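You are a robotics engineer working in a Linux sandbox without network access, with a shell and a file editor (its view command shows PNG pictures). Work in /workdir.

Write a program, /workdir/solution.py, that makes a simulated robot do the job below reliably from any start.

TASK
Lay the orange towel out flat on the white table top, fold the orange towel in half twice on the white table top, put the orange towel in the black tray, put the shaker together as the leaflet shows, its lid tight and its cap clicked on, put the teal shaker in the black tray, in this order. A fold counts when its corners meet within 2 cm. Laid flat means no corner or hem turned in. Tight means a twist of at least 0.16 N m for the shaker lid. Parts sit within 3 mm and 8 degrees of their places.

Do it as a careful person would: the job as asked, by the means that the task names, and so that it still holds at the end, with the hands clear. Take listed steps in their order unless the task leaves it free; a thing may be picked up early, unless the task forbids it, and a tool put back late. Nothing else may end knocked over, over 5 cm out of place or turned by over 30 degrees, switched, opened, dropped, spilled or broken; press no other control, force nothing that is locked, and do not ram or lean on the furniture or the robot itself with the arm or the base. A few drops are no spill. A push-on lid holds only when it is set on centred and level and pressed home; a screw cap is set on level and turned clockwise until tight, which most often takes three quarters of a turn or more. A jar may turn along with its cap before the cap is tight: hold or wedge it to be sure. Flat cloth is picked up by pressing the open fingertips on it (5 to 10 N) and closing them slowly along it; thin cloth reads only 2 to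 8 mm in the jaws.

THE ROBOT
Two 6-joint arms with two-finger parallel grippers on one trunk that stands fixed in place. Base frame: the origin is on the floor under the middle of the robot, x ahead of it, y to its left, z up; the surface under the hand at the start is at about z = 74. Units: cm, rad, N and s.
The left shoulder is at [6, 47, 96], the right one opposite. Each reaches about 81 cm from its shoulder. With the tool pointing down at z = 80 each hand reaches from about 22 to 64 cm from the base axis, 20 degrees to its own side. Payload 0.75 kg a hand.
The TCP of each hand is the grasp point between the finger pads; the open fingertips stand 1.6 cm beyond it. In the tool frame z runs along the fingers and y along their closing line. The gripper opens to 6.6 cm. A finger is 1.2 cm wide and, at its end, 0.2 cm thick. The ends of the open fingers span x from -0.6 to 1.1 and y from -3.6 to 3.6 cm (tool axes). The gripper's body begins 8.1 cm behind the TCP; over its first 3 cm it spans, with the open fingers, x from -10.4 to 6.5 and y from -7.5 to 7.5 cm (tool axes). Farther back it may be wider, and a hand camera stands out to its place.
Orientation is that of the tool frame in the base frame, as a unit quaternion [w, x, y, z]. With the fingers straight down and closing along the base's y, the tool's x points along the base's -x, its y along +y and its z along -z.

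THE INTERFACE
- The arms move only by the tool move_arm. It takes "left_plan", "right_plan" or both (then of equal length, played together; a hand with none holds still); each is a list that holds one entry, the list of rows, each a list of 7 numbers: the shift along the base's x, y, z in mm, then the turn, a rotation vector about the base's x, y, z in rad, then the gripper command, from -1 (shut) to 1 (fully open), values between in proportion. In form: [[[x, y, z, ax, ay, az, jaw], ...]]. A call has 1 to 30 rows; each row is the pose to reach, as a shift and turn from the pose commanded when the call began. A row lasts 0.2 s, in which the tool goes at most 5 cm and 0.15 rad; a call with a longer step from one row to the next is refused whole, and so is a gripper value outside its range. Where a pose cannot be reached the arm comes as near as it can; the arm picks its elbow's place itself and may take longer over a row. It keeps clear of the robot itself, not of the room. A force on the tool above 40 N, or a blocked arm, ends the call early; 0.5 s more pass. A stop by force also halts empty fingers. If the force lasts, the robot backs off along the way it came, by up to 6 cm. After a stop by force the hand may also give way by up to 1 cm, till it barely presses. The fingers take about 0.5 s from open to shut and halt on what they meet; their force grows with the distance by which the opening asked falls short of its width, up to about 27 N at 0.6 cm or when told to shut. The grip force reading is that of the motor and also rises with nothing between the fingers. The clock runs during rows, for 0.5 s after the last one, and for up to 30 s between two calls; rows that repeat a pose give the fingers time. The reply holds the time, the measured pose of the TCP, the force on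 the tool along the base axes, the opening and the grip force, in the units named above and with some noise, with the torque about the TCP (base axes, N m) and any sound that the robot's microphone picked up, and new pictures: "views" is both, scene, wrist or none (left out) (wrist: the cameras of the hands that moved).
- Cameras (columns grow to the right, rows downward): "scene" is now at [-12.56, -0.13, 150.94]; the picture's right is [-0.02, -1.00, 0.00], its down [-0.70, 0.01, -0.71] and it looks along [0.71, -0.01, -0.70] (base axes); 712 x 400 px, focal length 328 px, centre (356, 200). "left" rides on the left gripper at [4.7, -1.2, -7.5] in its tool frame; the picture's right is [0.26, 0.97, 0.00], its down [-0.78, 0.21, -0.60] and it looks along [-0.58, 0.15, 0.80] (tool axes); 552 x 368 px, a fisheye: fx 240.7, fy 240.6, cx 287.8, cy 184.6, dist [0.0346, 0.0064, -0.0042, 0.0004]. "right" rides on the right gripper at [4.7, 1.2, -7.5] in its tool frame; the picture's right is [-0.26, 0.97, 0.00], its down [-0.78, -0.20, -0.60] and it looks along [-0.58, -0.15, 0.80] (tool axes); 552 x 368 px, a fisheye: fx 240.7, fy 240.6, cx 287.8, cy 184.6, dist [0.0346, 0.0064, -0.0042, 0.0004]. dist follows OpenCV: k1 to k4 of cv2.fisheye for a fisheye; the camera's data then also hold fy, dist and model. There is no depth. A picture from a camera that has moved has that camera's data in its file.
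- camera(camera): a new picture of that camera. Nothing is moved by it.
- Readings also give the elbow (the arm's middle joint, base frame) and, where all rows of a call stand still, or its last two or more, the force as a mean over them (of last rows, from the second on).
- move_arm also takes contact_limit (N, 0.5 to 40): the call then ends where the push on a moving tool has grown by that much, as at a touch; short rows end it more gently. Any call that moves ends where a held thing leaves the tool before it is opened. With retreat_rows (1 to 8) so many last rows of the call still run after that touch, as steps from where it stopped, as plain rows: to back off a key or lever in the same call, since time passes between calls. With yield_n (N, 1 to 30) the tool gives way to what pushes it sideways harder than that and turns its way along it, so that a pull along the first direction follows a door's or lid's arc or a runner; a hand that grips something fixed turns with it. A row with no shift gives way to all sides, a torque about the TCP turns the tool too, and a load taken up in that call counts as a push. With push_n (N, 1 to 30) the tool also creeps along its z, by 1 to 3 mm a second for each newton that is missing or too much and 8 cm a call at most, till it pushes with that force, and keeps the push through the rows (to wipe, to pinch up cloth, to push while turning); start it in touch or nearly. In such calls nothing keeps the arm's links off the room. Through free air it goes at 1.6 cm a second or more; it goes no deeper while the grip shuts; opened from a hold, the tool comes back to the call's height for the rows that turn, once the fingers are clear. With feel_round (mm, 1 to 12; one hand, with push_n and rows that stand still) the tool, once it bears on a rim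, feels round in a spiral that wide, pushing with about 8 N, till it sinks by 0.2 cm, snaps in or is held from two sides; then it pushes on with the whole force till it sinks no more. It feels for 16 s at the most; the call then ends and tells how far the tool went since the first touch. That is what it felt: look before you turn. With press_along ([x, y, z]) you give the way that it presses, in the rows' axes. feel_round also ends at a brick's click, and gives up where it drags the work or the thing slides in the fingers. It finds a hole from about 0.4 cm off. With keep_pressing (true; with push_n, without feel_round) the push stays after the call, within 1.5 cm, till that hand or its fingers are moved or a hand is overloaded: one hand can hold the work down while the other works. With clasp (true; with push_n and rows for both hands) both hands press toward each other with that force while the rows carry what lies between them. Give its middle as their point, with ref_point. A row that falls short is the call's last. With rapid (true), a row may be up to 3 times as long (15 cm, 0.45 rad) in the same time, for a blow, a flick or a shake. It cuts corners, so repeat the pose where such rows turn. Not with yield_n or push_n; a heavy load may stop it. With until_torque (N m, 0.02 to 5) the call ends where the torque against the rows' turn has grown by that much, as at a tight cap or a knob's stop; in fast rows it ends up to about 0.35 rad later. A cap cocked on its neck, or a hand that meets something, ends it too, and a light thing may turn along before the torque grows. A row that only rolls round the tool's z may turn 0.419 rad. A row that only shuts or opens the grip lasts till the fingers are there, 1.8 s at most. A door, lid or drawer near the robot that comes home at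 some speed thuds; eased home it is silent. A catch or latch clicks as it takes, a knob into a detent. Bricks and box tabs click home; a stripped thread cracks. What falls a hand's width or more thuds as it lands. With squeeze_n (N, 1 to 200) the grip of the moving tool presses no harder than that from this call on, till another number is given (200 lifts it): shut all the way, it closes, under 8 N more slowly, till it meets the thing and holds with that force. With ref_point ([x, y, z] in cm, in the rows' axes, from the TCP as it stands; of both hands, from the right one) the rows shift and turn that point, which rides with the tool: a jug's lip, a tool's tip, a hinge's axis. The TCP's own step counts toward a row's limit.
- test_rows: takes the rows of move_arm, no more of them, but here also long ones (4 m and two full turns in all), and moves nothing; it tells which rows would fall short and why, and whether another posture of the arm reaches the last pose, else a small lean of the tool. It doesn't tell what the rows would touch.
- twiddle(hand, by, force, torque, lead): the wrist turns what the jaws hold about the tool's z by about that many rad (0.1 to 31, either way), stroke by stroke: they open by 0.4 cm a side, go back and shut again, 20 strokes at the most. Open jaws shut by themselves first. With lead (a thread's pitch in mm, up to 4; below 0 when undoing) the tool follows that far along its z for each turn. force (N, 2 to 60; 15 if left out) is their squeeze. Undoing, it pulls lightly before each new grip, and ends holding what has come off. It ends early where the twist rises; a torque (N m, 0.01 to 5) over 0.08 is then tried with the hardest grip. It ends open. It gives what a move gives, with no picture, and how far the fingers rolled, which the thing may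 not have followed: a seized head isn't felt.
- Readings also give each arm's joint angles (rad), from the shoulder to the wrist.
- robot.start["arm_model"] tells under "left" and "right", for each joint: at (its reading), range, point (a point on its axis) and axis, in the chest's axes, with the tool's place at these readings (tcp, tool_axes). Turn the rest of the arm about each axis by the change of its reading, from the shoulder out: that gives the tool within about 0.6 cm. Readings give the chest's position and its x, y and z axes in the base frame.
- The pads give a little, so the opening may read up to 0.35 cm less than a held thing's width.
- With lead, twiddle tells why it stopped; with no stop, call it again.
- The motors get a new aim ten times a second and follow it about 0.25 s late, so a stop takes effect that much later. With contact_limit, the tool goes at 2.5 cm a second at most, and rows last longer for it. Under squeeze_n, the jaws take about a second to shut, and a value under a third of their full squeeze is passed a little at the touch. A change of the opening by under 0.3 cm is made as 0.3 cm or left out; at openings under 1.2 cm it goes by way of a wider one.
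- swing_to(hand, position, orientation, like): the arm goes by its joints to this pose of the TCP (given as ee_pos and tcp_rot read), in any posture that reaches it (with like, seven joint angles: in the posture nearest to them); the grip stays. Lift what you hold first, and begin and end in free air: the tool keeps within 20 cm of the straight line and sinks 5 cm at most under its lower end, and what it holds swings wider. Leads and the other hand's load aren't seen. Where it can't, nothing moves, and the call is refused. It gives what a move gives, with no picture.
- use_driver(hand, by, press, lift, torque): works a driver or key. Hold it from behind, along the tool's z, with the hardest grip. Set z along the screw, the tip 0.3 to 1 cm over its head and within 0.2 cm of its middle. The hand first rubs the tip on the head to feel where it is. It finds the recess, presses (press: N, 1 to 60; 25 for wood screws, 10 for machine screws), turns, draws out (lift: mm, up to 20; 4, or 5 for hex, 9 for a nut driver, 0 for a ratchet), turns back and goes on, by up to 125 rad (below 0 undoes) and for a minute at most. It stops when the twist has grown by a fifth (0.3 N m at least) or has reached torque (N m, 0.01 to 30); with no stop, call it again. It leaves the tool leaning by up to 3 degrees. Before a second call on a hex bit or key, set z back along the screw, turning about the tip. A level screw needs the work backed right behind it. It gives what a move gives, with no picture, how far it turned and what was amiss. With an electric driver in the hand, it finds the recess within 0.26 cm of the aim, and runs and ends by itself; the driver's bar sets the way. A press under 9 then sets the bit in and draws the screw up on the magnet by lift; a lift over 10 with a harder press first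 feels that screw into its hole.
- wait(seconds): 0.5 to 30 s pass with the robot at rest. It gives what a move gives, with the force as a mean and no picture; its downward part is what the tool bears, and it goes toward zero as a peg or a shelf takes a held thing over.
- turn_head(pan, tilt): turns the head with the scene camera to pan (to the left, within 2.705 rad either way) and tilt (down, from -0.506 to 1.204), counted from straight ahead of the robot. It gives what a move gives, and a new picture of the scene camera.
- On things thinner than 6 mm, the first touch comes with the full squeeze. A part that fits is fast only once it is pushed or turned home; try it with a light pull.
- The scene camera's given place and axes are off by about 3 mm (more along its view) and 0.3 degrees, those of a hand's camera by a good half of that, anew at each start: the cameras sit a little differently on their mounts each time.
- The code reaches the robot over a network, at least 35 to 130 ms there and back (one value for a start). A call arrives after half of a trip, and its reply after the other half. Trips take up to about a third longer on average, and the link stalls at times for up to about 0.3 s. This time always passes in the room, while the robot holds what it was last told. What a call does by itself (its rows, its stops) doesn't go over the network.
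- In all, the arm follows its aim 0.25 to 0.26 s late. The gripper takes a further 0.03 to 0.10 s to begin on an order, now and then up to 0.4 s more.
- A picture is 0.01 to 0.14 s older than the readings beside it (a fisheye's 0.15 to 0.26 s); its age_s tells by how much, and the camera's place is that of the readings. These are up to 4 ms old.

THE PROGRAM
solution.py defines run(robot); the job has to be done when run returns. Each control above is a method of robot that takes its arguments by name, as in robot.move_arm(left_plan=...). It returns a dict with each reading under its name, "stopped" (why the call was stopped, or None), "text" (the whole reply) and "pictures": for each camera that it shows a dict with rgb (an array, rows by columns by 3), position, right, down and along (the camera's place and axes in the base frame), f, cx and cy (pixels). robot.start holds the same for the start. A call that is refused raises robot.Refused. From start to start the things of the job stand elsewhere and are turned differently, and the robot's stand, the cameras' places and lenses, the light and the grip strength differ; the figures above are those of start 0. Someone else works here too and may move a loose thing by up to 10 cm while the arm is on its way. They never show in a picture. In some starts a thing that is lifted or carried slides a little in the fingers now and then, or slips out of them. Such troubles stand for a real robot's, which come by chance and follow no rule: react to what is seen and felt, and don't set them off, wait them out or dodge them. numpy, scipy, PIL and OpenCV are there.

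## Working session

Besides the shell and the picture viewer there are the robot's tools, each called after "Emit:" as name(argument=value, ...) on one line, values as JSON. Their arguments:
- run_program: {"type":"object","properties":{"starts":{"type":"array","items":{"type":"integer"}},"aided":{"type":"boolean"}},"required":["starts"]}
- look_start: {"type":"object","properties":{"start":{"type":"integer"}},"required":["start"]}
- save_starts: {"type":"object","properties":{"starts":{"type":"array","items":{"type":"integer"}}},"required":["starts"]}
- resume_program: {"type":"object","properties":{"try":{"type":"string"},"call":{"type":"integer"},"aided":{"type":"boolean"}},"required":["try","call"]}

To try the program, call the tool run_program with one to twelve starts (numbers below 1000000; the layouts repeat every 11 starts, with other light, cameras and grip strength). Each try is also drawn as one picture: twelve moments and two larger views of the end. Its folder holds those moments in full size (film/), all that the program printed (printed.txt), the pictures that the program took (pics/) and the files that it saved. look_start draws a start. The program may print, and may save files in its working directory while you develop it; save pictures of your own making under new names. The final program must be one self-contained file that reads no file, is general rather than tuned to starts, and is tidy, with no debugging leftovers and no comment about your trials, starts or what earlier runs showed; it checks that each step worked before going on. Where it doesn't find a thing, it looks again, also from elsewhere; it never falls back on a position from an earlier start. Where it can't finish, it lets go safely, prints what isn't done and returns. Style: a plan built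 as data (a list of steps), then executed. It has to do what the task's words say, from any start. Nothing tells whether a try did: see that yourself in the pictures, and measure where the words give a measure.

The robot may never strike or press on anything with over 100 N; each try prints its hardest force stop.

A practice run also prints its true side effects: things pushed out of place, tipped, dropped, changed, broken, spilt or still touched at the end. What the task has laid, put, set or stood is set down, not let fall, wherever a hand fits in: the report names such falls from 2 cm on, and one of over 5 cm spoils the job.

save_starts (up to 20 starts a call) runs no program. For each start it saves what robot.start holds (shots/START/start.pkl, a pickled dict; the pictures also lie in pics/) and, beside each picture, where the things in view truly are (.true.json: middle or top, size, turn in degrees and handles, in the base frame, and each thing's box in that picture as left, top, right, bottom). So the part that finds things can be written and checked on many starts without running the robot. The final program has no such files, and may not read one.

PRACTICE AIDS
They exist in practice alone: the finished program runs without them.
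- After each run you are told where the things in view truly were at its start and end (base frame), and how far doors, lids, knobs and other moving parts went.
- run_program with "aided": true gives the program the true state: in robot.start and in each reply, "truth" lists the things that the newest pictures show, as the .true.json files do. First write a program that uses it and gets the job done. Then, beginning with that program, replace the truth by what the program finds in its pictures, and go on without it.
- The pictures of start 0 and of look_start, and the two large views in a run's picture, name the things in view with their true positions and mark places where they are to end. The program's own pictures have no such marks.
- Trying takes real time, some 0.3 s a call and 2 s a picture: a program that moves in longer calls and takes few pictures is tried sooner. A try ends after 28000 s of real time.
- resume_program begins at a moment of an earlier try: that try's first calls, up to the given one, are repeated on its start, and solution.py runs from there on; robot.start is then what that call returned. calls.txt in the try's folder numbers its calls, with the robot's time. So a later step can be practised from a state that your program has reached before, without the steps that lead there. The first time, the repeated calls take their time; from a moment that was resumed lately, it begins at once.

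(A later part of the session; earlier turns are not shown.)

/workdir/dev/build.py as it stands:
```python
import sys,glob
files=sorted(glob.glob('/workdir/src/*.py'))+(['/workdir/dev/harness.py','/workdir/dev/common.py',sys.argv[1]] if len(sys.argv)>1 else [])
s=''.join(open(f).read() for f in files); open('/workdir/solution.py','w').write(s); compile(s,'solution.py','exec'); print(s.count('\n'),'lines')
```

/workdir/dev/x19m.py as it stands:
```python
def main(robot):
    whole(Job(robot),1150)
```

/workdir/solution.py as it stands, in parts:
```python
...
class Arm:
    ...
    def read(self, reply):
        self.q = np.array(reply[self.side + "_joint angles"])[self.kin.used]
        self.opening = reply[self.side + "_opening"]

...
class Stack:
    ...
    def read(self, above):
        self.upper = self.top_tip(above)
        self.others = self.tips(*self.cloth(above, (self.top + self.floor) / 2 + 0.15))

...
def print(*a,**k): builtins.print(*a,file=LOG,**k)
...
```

Emit:
run_program(starts=[34,35,36,37,38,39,40,41,42,43,44,45], aided=true)

```text
start 34: the program ran to its end; ended at 4 s after 1 calls; force stops 0; side effects: none; picture: runs/055_start34/film.png
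truly, at the start (base frame, cm): orange towel middle [62.4, 12.2, 76.4], its own corners [[65.6, 22.9, 74.3], [59.7, 7.6, 74.3], [52.9, -2.4, 74.3], [67.5, 23.6, 78.5]], 29% lying open; white table top top [59.5, -9.0, 74.0], turned -90.0 degrees; black tray top [50.9, -41.2, 74.4], turned -83.0 degrees; teal shaker middle [37.6, 13.9, 81.5], turned -70.0 degrees; whisk ball middle [44.9, 15.8, 75.8], turned -97.0 degrees; yellow strainer middle [29.0, 27.5, 75.1], turned -95.0 degrees; carry ring middle [44.7, 30.0, 74.4], turned 34.0 degrees; shaker lid middle [55.2, 30.7, 76.3], turned 71.0 degrees; spout cap middle [53.3, 20.9, 74.8], turned 96.0 degrees
truly, at the end (base frame, cm): orange towel middle [62.4, 12.2, 76.4], its own corners [[65.6, 22.9, 74.3], [59.7, 7.6, 74.3], [52.9, -2.4, 74.3], [67.5, 23.6, 78.5]], 29% lying open; white table top top [59.5, -9.0, 74.0], turned -90.0 degrees; black tray top [50.9, -41.2, 74.4], turned -83.0 degrees; teal shaker middle [37.6, 13.9, 81.5], turned -70.0 degrees; yellow strainer middle [29.0, 27.5, 75.1], turned -95.0 degrees; carry ring middle [44.7, 30.0, 74.4], turned 34.0 degrees; shaker lid middle [55.2, 30.7, 76.3], turned 71.0 degrees; spout cap middle [53.3, 20.9, 74.8], turned 96.0 degrees; orange seal cup middle [41.5, 57.3, 74.6], turned -90.0 degrees; orange seal cup middle [41.5, 51.8, 74.6], turned -90.0 degrees; blue tap lever middle [42.7, 44.7, 74.8], turned -90.0 degrees; folded blue t-shirt middle [44.5, -72.7, 79.2], turned -90.0 degrees; folded blue t-shirt middle [44.5, -73.2, 77.1], turned -89.0 degrees; folded blue t-shirt middle [44.5, -72.7, 75.0], turned -91.0 degrees; screw bonnet middle [52.5, 57.8, 74.8], turned 90.0 degrees; screw bonnet middle [52.5, 50.8, 74.8], turned 90.0 degrees
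TypeError: %d format: a real number is required, not function

start 35: the program ran to its end; ended at 4 s after 1 calls; force stops 0; side effects: none; picture: runs/055_start35/film.png
truly, at the start (base frame, cm): orange towel middle [62.3, 12.7, 76.6], its own corners [[65.9, 21.6, 74.3], [59.9, 7.1, 74.3], [56.5, -2.1, 74.3], [67.8, 22.6, 75.3]], 23% lying open; white table top top [59.5, -9.0, 74.0], turned -90.0 degrees; black tray top [56.2, -45.7, 74.4], turned -88.0 degrees; teal shaker middle [47.0, 10.4, 81.5], turned -54.0 degrees; whisk ball middle [38.8, 8.2, 75.8], turned -98.0 degrees; yellow strainer middle [35.0, 29.1, 75.1], turned -82.0 degrees; carry ring middle [47.4, 30.8, 74.4], turned 14.0 degrees; shaker lid middle [60.6, 28.3, 76.3], turned 106.0 degrees; spout cap middle [44.4, 18.6, 74.8], turned 104.0 degrees; orange seal cup middle [41.5, 57.3, 74.6], turned -90.0 degrees; coil spring middle [46.5, 57.2, 74.7], turned -90.0 degrees; orange seal cup middle [41.5, 51.8, 74.6], turned -90.0 degrees; screw bonnet middle [52.5, 57.8, 74.8], turned 90.0 degrees; coil spring middle [46.5, 51.7, 74.7], turned -90.0 degrees; screw bonnet middle [52.5, 50.8, 74.8], turned 90.0 degrees; blue tap lever middle [42.7, 44.7, 74.8], turned -90.0 degrees
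truly, at the end (base frame, cm): orange towel middle [62.3, 12.7, 76.6], its own corners [[65.9, 21.6, 74.3], [59.9, 7.1, 74.3], [56.5, -2.1, 74.3], [67.8, 22.6, 75.3]], 23% lying open; white table top top [59.5, -9.0, 74.0], turned -90.0 degrees; black tray top [56.2, -45.7, 74.4], turned -88.0 degrees; teal shaker middle [47.0, 10.4, 81.5], turned -54.0 degrees; whisk ball middle [38.8, 8.2, 75.8], turned -98.0 degrees; yellow strainer middle [35.0, 29.1, 75.1], turned -82.0 degrees; carry ring middle [47.4, 30.8, 74.4], turned 14.0 degrees; shaker lid middle [60.6, 28.3, 76.3], turned 106.0 degrees; spout cap middle [44.4, 18.6, 74.8], turned 104.0 degrees; orange seal cup middle [41.5, 57.3, 74.6], turned -90.0 degrees; orange seal cup middle [41.5, 51.8, 74.6], turned -90.0 degrees; folded blue t-shirt middle [44.5, -72.7, 79.2], turned -90.0 degrees; blue tap lever middle [42.7, 44.7, 74.8], turned -90.0 degrees; coil spring middle [46.5, 57.2, 74.7], turned -90.0 degrees; coil spring middle [46.5, 51.7, 74.7], turned -90.0 degrees; folded blue t-shirt middle [44.5, -73.2, 77.1], turned -89.0 degrees
TypeError: %d format: a real number is required, not function

start 36: the program ran to its end; ended at 4 s after 1 calls; force stops 0; side effects: none; picture: runs/055_start36/film.png
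truly, at the start (base frame, cm): orange towel middle [62.2, 12.5, 76.7], its own corners [[65.8, 21.8, 74.3], [59.8, 7.1, 74.3], [56.1, -2.1, 74.3], [67.3, 22.3, 74.4]], 22% lying open; white table top top [59.5, -9.0, 74.0], turned -90.0 degrees; black tray top [50.7, -39.1, 74.4], turned -77.0 degrees; teal shaker middle [51.6, 17.8, 81.5], turned -91.0 degrees; whisk ball middle [35.8, 14.2, 75.8], turned -89.0 degrees; yellow strainer middle [30.7, 30.5, 75.1], turned -76.0 degrees; carry ring middle [43.5, 31.6, 74.4], turned 0.0 degrees; shaker lid middle [60.8, 25.7, 76.3], turned 56.0 degrees; spout cap middle [48.4, 24.9, 74.8], turned 82.0 degrees; blue tap lever middle [42.7, 44.7, 74.8], turned -90.0 degrees
truly, at the end (base frame, cm): orange towel middle [62.2, 12.5, 76.7], its own corners [[65.8, 21.8, 74.3], [59.8, 7.1, 74.3], [56.1, -2.1, 74.3], [67.3, 22.3, 74.4]], 22% lying open; white table top top [59.5, -9.0, 74.0], turned -90.0 degrees; black tray top [50.7, -39.1, 74.4], turned -77.0 degrees; teal shaker middle [51.6, 17.8, 81.5], turned -91.0 degrees; whisk ball middle [35.8, 14.2, 75.8], turned -89.0 degrees; yellow strainer middle [30.7, 30.5, 75.1], turned -76.0 degrees; carry ring middle [43.5, 31.6, 74.4], turned 0.0 degrees; shaker lid middle [60.8, 25.7, 76.3], turned 56.0 degrees; spout cap middle [48.4, 24.9, 74.8], turned 82.0 degrees; orange seal cup middle [41.5, 57.3, 74.6], turned -90.0 degrees; orange seal cup middle [41.5, 51.8, 74.6], turned -90.0 degrees; folded blue t-shirt middle [44.5, -72.7, 79.2], turned -90.0 degrees; blue tap lever middle [42.7, 44.7, 74.8], turned -90.0 degrees; coil spring middle [46.5, 57.2, 74.7], turned -90.0 degrees; coil spring middle [46.5, 51.7, 74.7], turned -90.0 degrees; folded blue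 t-shirt middle [44.5, -73.2, 77.1], turned -89.0 degrees
TypeError: %d format: a real number is required, not function

start 37: the program ran to its end; ended at 4 s after 1 calls; force stops 0; side effects: none; picture: runs/055_start37/film.png
truly, at the start (base frame, cm): orange towel middle [62.3, 12.7, 76.5], its own corners [[65.9, 21.6, 74.3], [59.9, 7.2, 74.3], [56.4, -2.1, 74.3], [67.5, 23.1, 74.3]], 23% lying open; white table top top [59.5, -9.0, 74.0], turned -90.0 degrees; black tray top [50.0, -40.0, 74.4], turned -104.0 degrees; teal shaker middle [51.1, 17.7, 81.5], turned -92.0 degrees; whisk ball middle [33.5, 19.8, 75.8], turned -63.0 degrees; yellow strainer middle [31.3, 27.2, 75.1], turned -84.0 degrees; carry ring middle [44.0, 32.9, 74.4], turned 14.0 degrees; shaker lid middle [56.1, 28.1, 76.3], turned 105.0 degrees; spout cap middle [41.4, 14.7, 74.8], turned 89.0 degrees; black tray middle [50.0, -40.0, 75.4], turned -104.0 degrees; blue tap lever middle [42.7, 44.8, 74.8], turned -90.0 degrees
truly, at the end (base frame, cm): orange towel middle [62.3, 12.7, 76.5], its own corners [[65.9, 21.6, 74.3], [59.9, 7.2, 74.3], [56.4, -2.1, 74.3], [67.5, 23.1, 74.3]], 23% lying open; white table top top [59.5, -9.0, 74.0], turned -90.0 degrees; black tray top [50.0, -40.0, 74.4], turned -104.0 degrees; teal shaker middle [51.1, 17.7, 81.5], turned -92.0 degrees; whisk ball middle [33.5, 19.8, 75.8], turned -63.0 degrees; yellow strainer middle [31.3, 27.2, 75.1], turned -84.0 degrees; carry ring middle [44.0, 32.9, 74.4], turned 14.0 degrees; shaker lid middle [56.1, 28.1, 76.3], turned 105.0 degrees; spout cap middle [41.4, 14.7, 74.8], turned 89.0 degrees; orange seal cup middle [41.5, 57.3, 74.6], turned -90.0 degrees; orange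 seal cup middle [41.5, 51.8, 74.6], turned -90.0 degrees; blue tap lever middle [42.7, 44.8, 74.8], turned -90.0 degrees; coil spring middle [46.5, 57.3, 74.7], turned -90.0 degrees; folded blue t-shirt middle [44.5, -72.7, 79.2], turned -90.0 degrees; folded blue t-shirt middle [44.6, -73.2, 77.1], turned -89.0 degrees; folded blue t-shirt middle [44.5, -72.6, 75.0], turned -91.0 degrees
TypeError: %d format: a real number is required, not function

start 38: the program ran to its end; ended at 4 s after 1 calls; force stops 0; side effects: none; picture: runs/055_start38/film.png
truly, at the start (base frame, cm): orange towel middle [62.4, 12.7, 76.5], its own corners [[65.9, 21.6, 74.3], [59.9, 7.1, 74.3], [56.5, -2.1, 74.3], [67.2, 23.3, 74.3]], 24% lying open; white table top top [59.5, -9.0, 74.0], turned -90.0 degrees; black tray top [53.4, -43.9, 74.4], turned -83.0 degrees; teal shaker middle [46.9, 9.5, 81.5], turned -69.0 degrees; whisk ball middle [31.6, 16.2, 75.8], turned -83.0 degrees; yellow strainer middle [30.2, 26.7, 75.1], turned -68.0 degrees; carry ring middle [50.7, 18.9, 74.4], turned -14.0 degrees; shaker lid middle [55.1, 28.3, 76.3], turned 77.0 degrees; spout cap middle [41.3, 24.6, 74.8], turned 93.0 degrees
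truly, at the end (base frame, cm): orange towel middle [62.4, 12.7, 76.5], its own corners [[65.9, 21.6, 74.3], [59.9, 7.1, 74.3], [56.5, -2.1, 74.3], [67.2, 23.3, 74.3]], 24% lying open; white table top top [59.5, -9.0, 74.0], turned -90.0 degrees; black tray top [53.4, -43.9, 74.4], turned -83.0 degrees; teal shaker middle [46.9, 9.5, 81.5], turned -69.0 degrees; whisk ball middle [31.6, 16.2, 75.8], turned -83.0 degrees; yellow strainer middle [30.2, 26.7, 75.1], turned -68.0 degrees; carry ring middle [50.7, 18.9, 74.4], turned -14.0 degrees; shaker lid middle [55.1, 28.3, 76.3], turned 77.0 degrees; spout cap middle [41.3, 24.6, 74.8], turned 93.0 degrees; orange seal cup middle [41.5, 57.3, 74.6], turned -90.0 degrees; orange seal cup middle [41.5, 51.8, 74.6], turned -90.0 degrees; blue tap lever middle [42.7, 44.7, 74.8], turned -90.0 degrees; folded blue t-shirt middle [44.5, -72.7, 79.2], turned -90.0 degrees; coil spring middle [46.5, 57.2, 74.7], turned -90.0 degrees; coil spring middle [46.5, 51.7, 74.7], turned -90.0 degrees; folded blue t-shirt middle [44.5, -73.2, 77.1], turned -89.0 degrees
TypeError: %d format: a real number is required, not function

start 39: the program ran to its end; ended at 4 s after 1 calls; force stops 0; side effects: none; picture: runs/055_start39/film.png
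truly, at the start (base frame, cm): orange towel middle [62.5, 12.7, 76.5], its own corners [[65.9, 21.7, 74.3], [59.9, 7.2, 74.3], [56.5, -2.1, 74.3], [67.2, 23.6, 74.3]], 24% lying open; white table top top [59.5, -9.0, 74.0], turned -90.0 degrees; black tray top [59.6, -39.9, 74.4], turned -86.0 degrees; teal shaker middle [50.9, 14.9, 81.5], turned -67.0 degrees; whisk ball middle [34.8, 9.5, 75.8], turned -126.0 degrees; yellow strainer middle [40.7, 34.3, 75.1], turned -69.0 degrees; carry ring middle [51.5, 25.1, 74.4], turned -1.0 degrees; shaker lid middle [63.4, 32.0, 76.3], turned 53.0 degrees; spout cap middle [42.3, 23.1, 74.8], turned 68.0 degrees; orange seal cup middle [41.5, 57.3, 74.6], turned -90.0 degrees; orange seal cup middle [41.5, 51.8, 74.6], turned -90.0 degrees; screw bonnet middle [52.5, 57.8, 74.8], turned 90.0 degrees; tap body middle [51.7, 90.8, 77.2], turned -90.0 degrees; valve stem middle [43.0, 96.8, 78.1], turned -90.0 degrees; screw bonnet middle [52.5, 50.8, 74.8], turned 90.0 degrees; blue tap lever middle [42.7, 44.8, 74.8], turned -90.0 degrees
truly, at the end (base frame, cm): orange towel middle [62.5, 12.7, 76.5], its own corners [[65.9, 21.7, 74.3], [59.9, 7.2, 74.3], [56.5, -2.1, 74.3], [67.2, 23.6, 74.3]], 24% lying open; white table top top [59.5, -9.0, 74.0], turned -90.0 degrees; black tray top [59.6, -39.9, 74.4], turned -86.0 degrees; teal shaker middle [50.9, 14.9, 81.5], turned -67.0 degrees; whisk ball middle [34.8, 9.5, 75.8], turned -126.0 degrees; yellow strainer middle [40.7, 34.3, 75.1], turned -69.0 degrees; carry ring middle [51.5, 25.1, 74.4], turned -1.0 degrees; shaker lid middle [63.4, 32.0, 76.3], turned 53.0 degrees; spout cap middle [42.3, 23.1, 74.8], turned 68.0 degrees; orange seal cup middle [41.5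, 57.3, 74.6], turned -90.0 degrees; orange seal cup middle [41.5, 51.8, 74.6], turned -90.0 degrees; folded blue t-shirt middle [44.5, -72.7, 79.2], turned -90.0 degrees; blue tap lever middle [42.7, 44.8, 74.8], turned -90.0 degrees; folded blue t-shirt middle [44.6, -73.2, 77.1], turned -89.0 degrees; folded blue t-shirt middle [44.5, -72.6, 75.0], turned -91.0 degrees; screw bonnet middle [52.5, 57.8, 74.8], turned 90.0 degrees
TypeError: %d format: a real number is required, not function

start 40: the program ran to its end; ended at 4 s after 1 calls; force stops 0; side effects: none; picture: runs/055_start40/film.png
truly, at the start (base frame, cm): orange towel middle [62.5, 12.7, 76.5], its own corners [[65.9, 21.6, 74.3], [59.9, 7.1, 74.3], [56.5, -2.1, 74.3], [67.2, 23.5, 74.3]], 24% lying open; white table top top [59.5, -9.0, 74.0], turned -90.0 degrees; black tray top [46.1, -43.7, 74.4], turned -97.0 degrees; teal shaker middle [37.5, 13.1, 81.5], turned -81.0 degrees; whisk ball middle [29.5, 18.0, 75.8], turned -103.0 degrees; yellow strainer middle [36.9, 27.5, 75.1], turned -66.0 degrees; carry ring middle [50.6, 32.4, 74.4], turned -37.0 degrees; shaker lid middle [65.0, 31.1, 76.3], turned 123.0 degrees; spout cap middle [53.6, 18.7, 74.8], turned 100.0 degrees; blue tap lever middle [42.7, 44.7, 74.8], turned -90.0 degrees
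truly, at the end (base frame, cm): orange towel middle [62.5, 12.7, 76.5], its own corners [[65.9, 21.6, 74.3], [59.9, 7.1, 74.3], [56.5, -2.1, 74.3], [67.2, 23.5, 74.3]], 24% lying open; white table top top [59.5, -9.0, 74.0], turned -90.0 degrees; black tray top [46.1, -43.7, 74.4], turned -97.0 degrees; teal shaker middle [37.5, 13.1, 81.5], turned -81.0 degrees; whisk ball middle [29.5, 18.0, 75.8], turned -103.0 degrees; yellow strainer middle [36.9, 27.5, 75.1], turned -66.0 degrees; carry ring middle [50.6, 32.4, 74.4], turned -37.0 degrees; shaker lid middle [65.0, 31.1, 76.3], turned 123.0 degrees; spout cap middle [53.6, 18.7, 74.8], turned 100.0 degrees; orange seal cup middle [41.5, 51.8, 74.6], turned -90.0 degrees; orange seal cup middle [41.5, 57.3, 74.6], turned -90.0 degrees; blue tap lever middle [42.7, 44.7, 74.8], turned -90.0 degrees; folded blue t-shirt middle [44.5, -72.7, 79.2], turned -90.0 degrees; folded blue t-shirt middle [44.5, -73.2, 77.1], turned -89.0 degrees; black tray middle [46.1, -43.7, 75.4], turned -97.0 degrees; folded blue t-shirt middle [44.5, -72.7, 75.0], turned -91.0 degrees
TypeError: %d format: a real number is required, not function

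start 41: the program ran to its end; ended at 4 s after 1 calls; force stops 0; side effects: none; picture: runs/055_start41/film.png
truly, at the start (base frame, cm): orange towel middle [62.3, 12.7, 76.5], its own corners [[65.9, 21.6, 74.3], [59.9, 7.1, 74.3], [56.4, -2.1, 74.3], [67.7, 22.7, 74.3]], 23% lying open; white table top top [59.5, -9.0, 74.0], turned -90.0 degrees; black tray top [46.0, -38.6, 74.4], turned -83.0 degrees; teal shaker middle [50.2, 12.2, 81.5], turned -94.0 degrees; whisk ball middle [33.1, 11.9, 75.8], turned -61.0 degrees; yellow strainer middle [34.8, 28.4, 75.1], turned -75.0 degrees; carry ring middle [45.8, 30.5, 74.4], turned -28.0 degrees; shaker lid middle [57.3, 29.5, 76.3], turned 76.0 degrees; spout cap middle [46.1, 18.9, 74.8], turned 68.0 degrees
truly, at the end (base frame, cm): orange towel middle [62.3, 12.7, 76.5], its own corners [[65.9, 21.6, 74.3], [59.9, 7.1, 74.3], [56.4, -2.1, 74.3], [67.7, 22.7, 74.3]], 23% lying open; white table top top [59.5, -9.0, 74.0], turned -90.0 degrees; black tray top [46.0, -38.6, 74.4], turned -83.0 degrees; teal shaker middle [50.2, 12.2, 81.5], turned -94.0 degrees; whisk ball middle [33.1, 11.9, 75.8], turned -61.0 degrees; yellow strainer middle [34.8, 28.4, 75.1], turned -75.0 degrees; carry ring middle [45.8, 30.5, 74.4], turned -28.0 degrees; shaker lid middle [57.3, 29.5, 76.3], turned 76.0 degrees; spout cap middle [46.1, 18.9, 74.8], turned 68.0 degrees; orange seal cup middle [41.5, 57.3, 74.6], turned -90.0 degrees; orange seal cup middle [41.5, 51.8, 74.6], turned -90.0 degrees; blue tap lever middle [42.7, 44.7, 74.8], turned -90.0 degrees; folded blue t-shirt middle [44.5, -72.7, 79.2], turned -90.0 degrees; coil spring middle [46.5, 57.2, 74.7], turned -90.0 degrees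; coil spring middle [46.5, 51.7, 74.7], turned -90.0 degrees; folded blue t-shirt middle [44.5, -73.2, 77.1], turned -89.0 degrees
TypeError: %d format: a real number is required, not function

start 42: the program ran to its end; ended at 4 s after 1 calls; force stops 0; side effects: none; picture: runs/055_start42/film.png
truly, at the start (base frame, cm): orange towel middle [62.2, 12.7, 76.7], its own corners [[65.9, 21.6, 74.3], [59.9, 7.1, 74.3], [56.4, -2.1, 74.3], [68.5, 22.0, 78.6]], 22% lying open; white table top top [59.5, -9.0, 74.0], turned -90.0 degrees; black tray top [47.0, -41.1, 74.4], turned -92.0 degrees; teal shaker middle [50.3, 18.1, 81.5], turned -95.0 degrees; whisk ball middle [38.1, 11.6, 75.8], turned -92.0 degrees; yellow strainer middle [30.5, 17.2, 75.1], turned -126.0 degrees; carry ring middle [45.1, 33.6, 74.4], turned 1.0 degrees; shaker lid middle [59.2, 30.8, 76.3], turned 54.0 degrees; spout cap middle [39.6, 22.5, 74.8], turned 93.0 degrees; black tray middle [47.0, -41.1, 75.4], turned -92.0 degrees; blue tap lever middle [42.7, 44.7, 74.8], turned -90.0 degrees
truly, at the end (base frame, cm): orange towel middle [62.2, 12.7, 76.7], its own corners [[65.9, 21.6, 74.3], [59.9, 7.1, 74.3], [56.4, -2.1, 74.3], [68.5, 22.0, 78.6]], 22% lying open; white table top top [59.5, -9.0, 74.0], turned -90.0 degrees; black tray top [47.0, -41.1, 74.4], turned -92.0 degrees; teal shaker middle [50.3, 18.1, 81.5], turned -95.0 degrees; whisk ball middle [38.1, 11.6, 75.8], turned -92.0 degrees; yellow strainer middle [30.5, 17.2, 75.1], turned -126.0 degrees; carry ring middle [45.1, 33.6, 74.4], turned 1.0 degrees; shaker lid middle [59.2, 30.8, 76.3], turned 54.0 degrees; spout cap middle [39.6, 22.5, 74.8], turned 93.0 degrees; orange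 seal cup middle [41.5, 57.3, 74.6], turned -90.0 degrees; orange seal cup middle [41.5, 51.8, 74.6], turned -90.0 degrees; blue tap lever middle [42.7, 44.7, 74.8], turned -90.0 degrees; folded blue t-shirt middle [44.5, -72.7, 79.2], turned -90.0 degrees; folded blue t-shirt middle [44.5, -73.2, 77.1], turned -89.0 degrees; black tray middle [47.0, -41.1, 75.4], turned -92.0 degrees; folded blue t-shirt middle [44.5, -72.7, 75.0], turned -91.0 degrees
TypeError: %d format: a real number is required, not function

start 43: the program ran to its end; ended at 4 s after 1 calls; force stops 0; side effects: none; picture: runs/055_start43/film.png
truly, at the start (base frame, cm): orange towel middle [62.5, 12.7, 76.5], its own corners [[65.9, 21.6, 74.3], [59.9, 7.1, 74.3], [56.5, -2.1, 74.3], [67.2, 23.5, 74.3]], 24% lying open; white table top top [59.5, -9.0, 74.0], turned -90.0 degrees; black tray top [49.9, -41.2, 74.4], turned -97.0 degrees; teal shaker middle [44.3, 12.9, 81.5], turned -69.0 degrees; whisk ball middle [36.9, 22.1, 75.8], turned -103.0 degrees; yellow strainer middle [44.3, 30.7, 75.1], turned -95.0 degrees; carry ring middle [53.5, 25.0, 74.4], turned -10.0 degrees; shaker lid middle [65.9, 32.3, 76.3], turned 58.0 degrees; spout cap middle [32.7, 11.9, 74.8], turned 91.0 degrees; blue tap lever middle [42.7, 44.7, 74.8], turned -90.0 degrees; black tray middle [49.9, -41.2, 75.4], turned -97.0 degrees
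truly, at the end (base frame, cm): orange towel middle [62.5, 12.7, 76.5], its own corners [[65.9, 21.6, 74.3], [59.9, 7.1, 74.3], [56.5, -2.1, 74.3], [67.2, 23.5, 74.3]], 24% lying open; white table top top [59.5, -9.0, 74.0], turned -90.0 degrees; black tray top [49.9, -41.2, 74.4], turned -97.0 degrees; teal shaker middle [44.3, 12.9, 81.5], turned -69.0 degrees; whisk ball middle [36.9, 22.1, 75.8], turned -103.0 degrees; yellow strainer middle [44.3, 30.7, 75.1], turned -95.0 degrees; carry ring middle [53.5, 25.0, 74.4], turned -10.0 degrees; shaker lid middle [65.9, 32.3, 76.3], turned 58.0 degrees; spout cap middle [32.7, 11.9, 74.8], turned 91.0 degrees; orange seal cup middle [41.5, 51.8, 74.6], turned -90.0 degrees; orange seal cup middle [41.5, 57.3, 74.6], turned -90.0 degrees; blue tap lever middle [42.7, 44.7, 74.8], turned -90.0 degrees; folded blue t-shirt middle [44.5, -72.7, 79.2], turned -90.0 degrees; folded blue t-shirt middle [44.5, -73.2, 77.1], turned -89.0 degrees; folded blue t-shirt middle [44.5, -72.7, 75.0], turned -91.0 degrees; screw bonnet middle [52.5, 57.8, 74.8], turned 90.0 degrees
TypeError: %d format: a real number is required, not function

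start 44: the program ran to its end; ended at 4 s after 1 calls; force stops 0; side effects: none; picture: runs/055_start44/film.png
truly, at the start (base frame, cm): orange towel middle [62.5, 12.7, 76.5], its own corners [[65.9, 21.6, 74.3], [59.9, 7.1, 74.3], [56.5, -2.1, 74.3], [67.2, 23.5, 74.3]], 24% lying open; white table top top [59.5, -9.0, 74.0], turned -90.0 degrees; black tray top [52.1, -42.5, 74.4], turned -99.0 degrees; teal shaker middle [49.6, 15.8, 81.5], turned -106.0 degrees; whisk ball middle [41.0, 9.6, 75.8], turned -88.0 degrees; yellow strainer middle [34.0, 34.8, 75.1], turned -79.0 degrees; carry ring middle [44.3, 30.1, 74.4], turned 16.0 degrees; shaker lid middle [54.9, 27.5, 76.3], turned 87.0 degrees; spout cap middle [35.7, 11.7, 74.8], turned 89.0 degrees; orange seal cup middle [41.5, 57.3, 74.6], turned -90.0 degrees; orange seal cup middle [41.5, 51.8, 74.6], turned -90.0 degrees; black tray middle [52.1, -42.5, 75.4], turned -99.0 degrees; screw bonnet middle [52.5, 57.8, 74.8], turned 90.0 degrees; coil spring middle [46.5, 51.7, 74.7], turned -90.0 degrees; tap body middle [51.8, 90.8, 77.2], turned -90.0 degrees; valve stem middle [43.0, 96.7, 78.1], turned -90.0 degrees
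truly, at the end (base frame, cm): orange towel middle [62.5, 12.7, 76.5], its own corners [[65.9, 21.6, 74.3], [59.9, 7.1, 74.3], [56.5, -2.1, 74.3], [67.2, 23.5, 74.3]], 24% lying open; white table top top [59.5, -9.0, 74.0], turned -90.0 degrees; black tray top [52.1, -42.5, 74.4], turned -99.0 degrees; teal shaker middle [49.6, 15.8, 81.5], turned -106.0 degrees; whisk ball middle [41.0, 9.6, 75.8], turned -88.0 degrees; yellow strainer middle [34.0, 34.8, 75.1], turned -79.0 degrees; carry ring middle [44.3, 30.1, 74.4], turned 16.0 degrees; shaker lid middle [54.9, 27.5, 76.3], turned 87.0 degrees; spout cap middle [35.7, 11.7, 74.8], turned 89.0 degrees; orange seal cup middle [41.5, 57.3, 74.6], turned -90.0 degrees; orange seal cup middle [41.5, 51.8, 74.6], turned -90.0 degrees; folded blue t-shirt middle [44.5, -72.7, 79.2], turned -90.0 degrees; blue tap lever middle [42.7, 44.7, 74.8], turned -90.0 degrees; coil spring middle [46.5, 51.7, 74.7], turned -90.0 degrees; folded blue t-shirt middle [44.5, -73.2, 77.1], turned -89.0 degrees; folded blue t-shirt middle [44.5, -72.7, 75.0], turned -91.0 degrees
TypeError: %d format: a real number is required, not function

start 45: the program ran to its end; ended at 4 s after 1 calls; force stops 0; side effects: none; picture: runs/055_start45/film.png
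truly, at the start (base frame, cm): orange towel middle [62.4, 12.2, 76.4], its own corners [[65.6, 22.9, 74.3], [59.7, 7.6, 74.3], [52.9, -2.4, 74.3], [67.5, 23.6, 78.5]], 29% lying open; white table top top [59.5, -9.0, 74.0], turned -90.0 degrees; black tray top [50.9, -41.2, 74.4], turned -83.0 degrees; teal shaker middle [37.6, 13.9, 81.5], turned -70.0 degrees; whisk ball middle [44.9, 15.8, 75.8], turned -97.0 degrees; yellow strainer middle [29.0, 27.5, 75.1], turned -95.0 degrees; carry ring middle [44.7, 30.0, 74.4], turned 34.0 degrees; shaker lid middle [55.2, 30.7, 76.3], turned 71.0 degrees; spout cap middle [53.3, 20.9, 74.8], turned 96.0 degrees; black tray middle [50.9, -41.2, 75.4], turned -83.0 degrees; blue tap lever middle [42.7, 44.7, 74.8], turned -90.0 degrees
truly, at the end (base frame, cm): orange towel middle [62.4, 12.2, 76.4], its own corners [[65.6, 22.9, 74.3], [59.7, 7.6, 74.3], [52.9, -2.4, 74.3], [67.5, 23.6, 78.5]], 29% lying open; white table top top [59.5, -9.0, 74.0], turned -90.0 degrees; black tray top [50.9, -41.2, 74.4], turned -83.0 degrees; teal shaker middle [37.6, 13.9, 81.5], turned -70.0 degrees; yellow strainer middle [29.0, 27.5, 75.1], turned -95.0 degrees; carry ring middle [44.7, 30.0, 74.4], turned 34.0 degrees; shaker lid middle [55.2, 30.7, 76.3], turned 71.0 degrees; spout cap middle [53.3, 20.9, 74.8], turned 96.0 degrees; orange seal cup middle [41.5, 57.3, 74.6], turned -90.0 degrees; orange seal cup middle [41.5, 51.8, 74.6], turned -90.0 degrees; blue tap lever middle [42.7, 44.7, 74.8], turned -90.0 degrees; folded blue t-shirt middle [44.5, -72.7, 79.2], turned -90.0 degrees; coil spring middle [46.5, 57.2, 74.7], turned -90.0 degrees; coil spring middle [46.5, 51.7, 74.7], turned -90.0 degrees; folded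 blue t-shirt middle [44.5, -73.2, 77.1], turned -89.0 degrees; folded blue t-shirt middle [44.5, -72.7, 75.0], turned -91.0 degrees
TypeError: %d format: a real number is required, not function
```

```bash
cd /workdir; grep -n "class Spy" -A14 dev/harness.py | cut -c1-170; grep -n "Job(" dev/x1[0-7].py | head -3; sed -i 's/whole(Job(robot),1150)/whole(Job(Spy(robot)),1150)/' dev/x19m.py; cat dev/tugx.py dev/x19m.py > dev/x19.py; python3 dev/build.py dev/x19.py; grep -n "def checkpoint" -A6 dev/harness.py | cut -c1-200
```

```text
9:class Spy:
10-    def __init__(s, robot, n=0): s.robot = robot; s.Refused = robot.Refused; s.start = robot.start; s.n = n; s.truth = {}; s.note(robot.start)
11-    def note(s, r):
12-        for t in r.get('truth', []): s.truth[t['name']] = t
13-    def __getattr__(s, name):
14-        if name.startswith('__'): raise AttributeError(name)
15-        def f(**k):
16-            s.n += 1
17-            r = getattr(s.robot, name)(**k); s.note(r)
18-            if r.get('stopped'): print('   [%d] %s STOPPED: %s' % (s.n, name, r['stopped']))
19-            known = ('time', 'left_', 'right_', 'chest', 'head', 'left joints', 'right joints', 'taken', 'stopped', 'stops so far')
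20-            extra = [l for l in r['text'].split('\n') if not l.startswith(known)]
21-            if extra: print('   [%d] %s: %s' % (s.n, name, ' | '.join(extra)[:500]))
22-            return r
23-        return f
dev/x12.py:16:    job=Job(Spy(robot)); steps(job,0,1); rig=job.rig; L=[logged(s) for s in PLAN]
2808 lines
24:def checkpoint(obj, rig, name):
25-    spy = rig.robot; rig.robot = None; reply = rig.reply; rig.reply = None
26-    with open('ck_%s.pkl' % name, 'wb') as f: Pk(f).dump((obj, spy.n))
27-    rig.robot = spy; rig.reply = reply
28-    print('== checkpoint', name, 'call', spy.n, 't', reply.get('time'), 'real %.0f' % (time.time() - T0))
29-class Pk(pickle.Pickler):
30-    def persistent_id(s, o):
```

```bash
cd /workdir; cat > dev/names.py <<'EOF'
import ast,sys,builtins,symtable
src=open('/workdir/solution.py').read(); ns={}; exec(compile(src,'solution','exec'),ns)
def walk(t):
    for s in t.get_symbols():
        if s.is_global() and s.is_referenced() and s.get_name() not in ns and not hasattr(builtins,s.get_name()): print('undefined',s.get_name(),'in',t.get_name())
        if t.get_type()=='function' and s.is_local() and not s.is_referenced() and not s.is_parameter() and s.get_name()!='_' and len(sys.argv)>1 and not any(s.get_name() in [x.get_name() for x in c.get_symbols()] for c in t.get_children()): print('unused',s.get_name(),'in',t.get_name())
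    for c in t.get_children(): walk(c)
walk(symtable.symtable(src,'solution','exec'))
if len(sys.argv)>1:
    import re
    for n in re.findall(r'^\s*(?:def|class) (\w+)',src,re.M)+re.findall(r'^([A-Z_0-9]+) =',src,re.M):
        if len(re.findall(r'\b%s\b'%n,src))<2 and n not in('run','__init__'): print('never used',n)
EOF
python3 dev/names.py
```

```text
undefined x in top
undefined y in top
undefined z in top
undefined way in top
```

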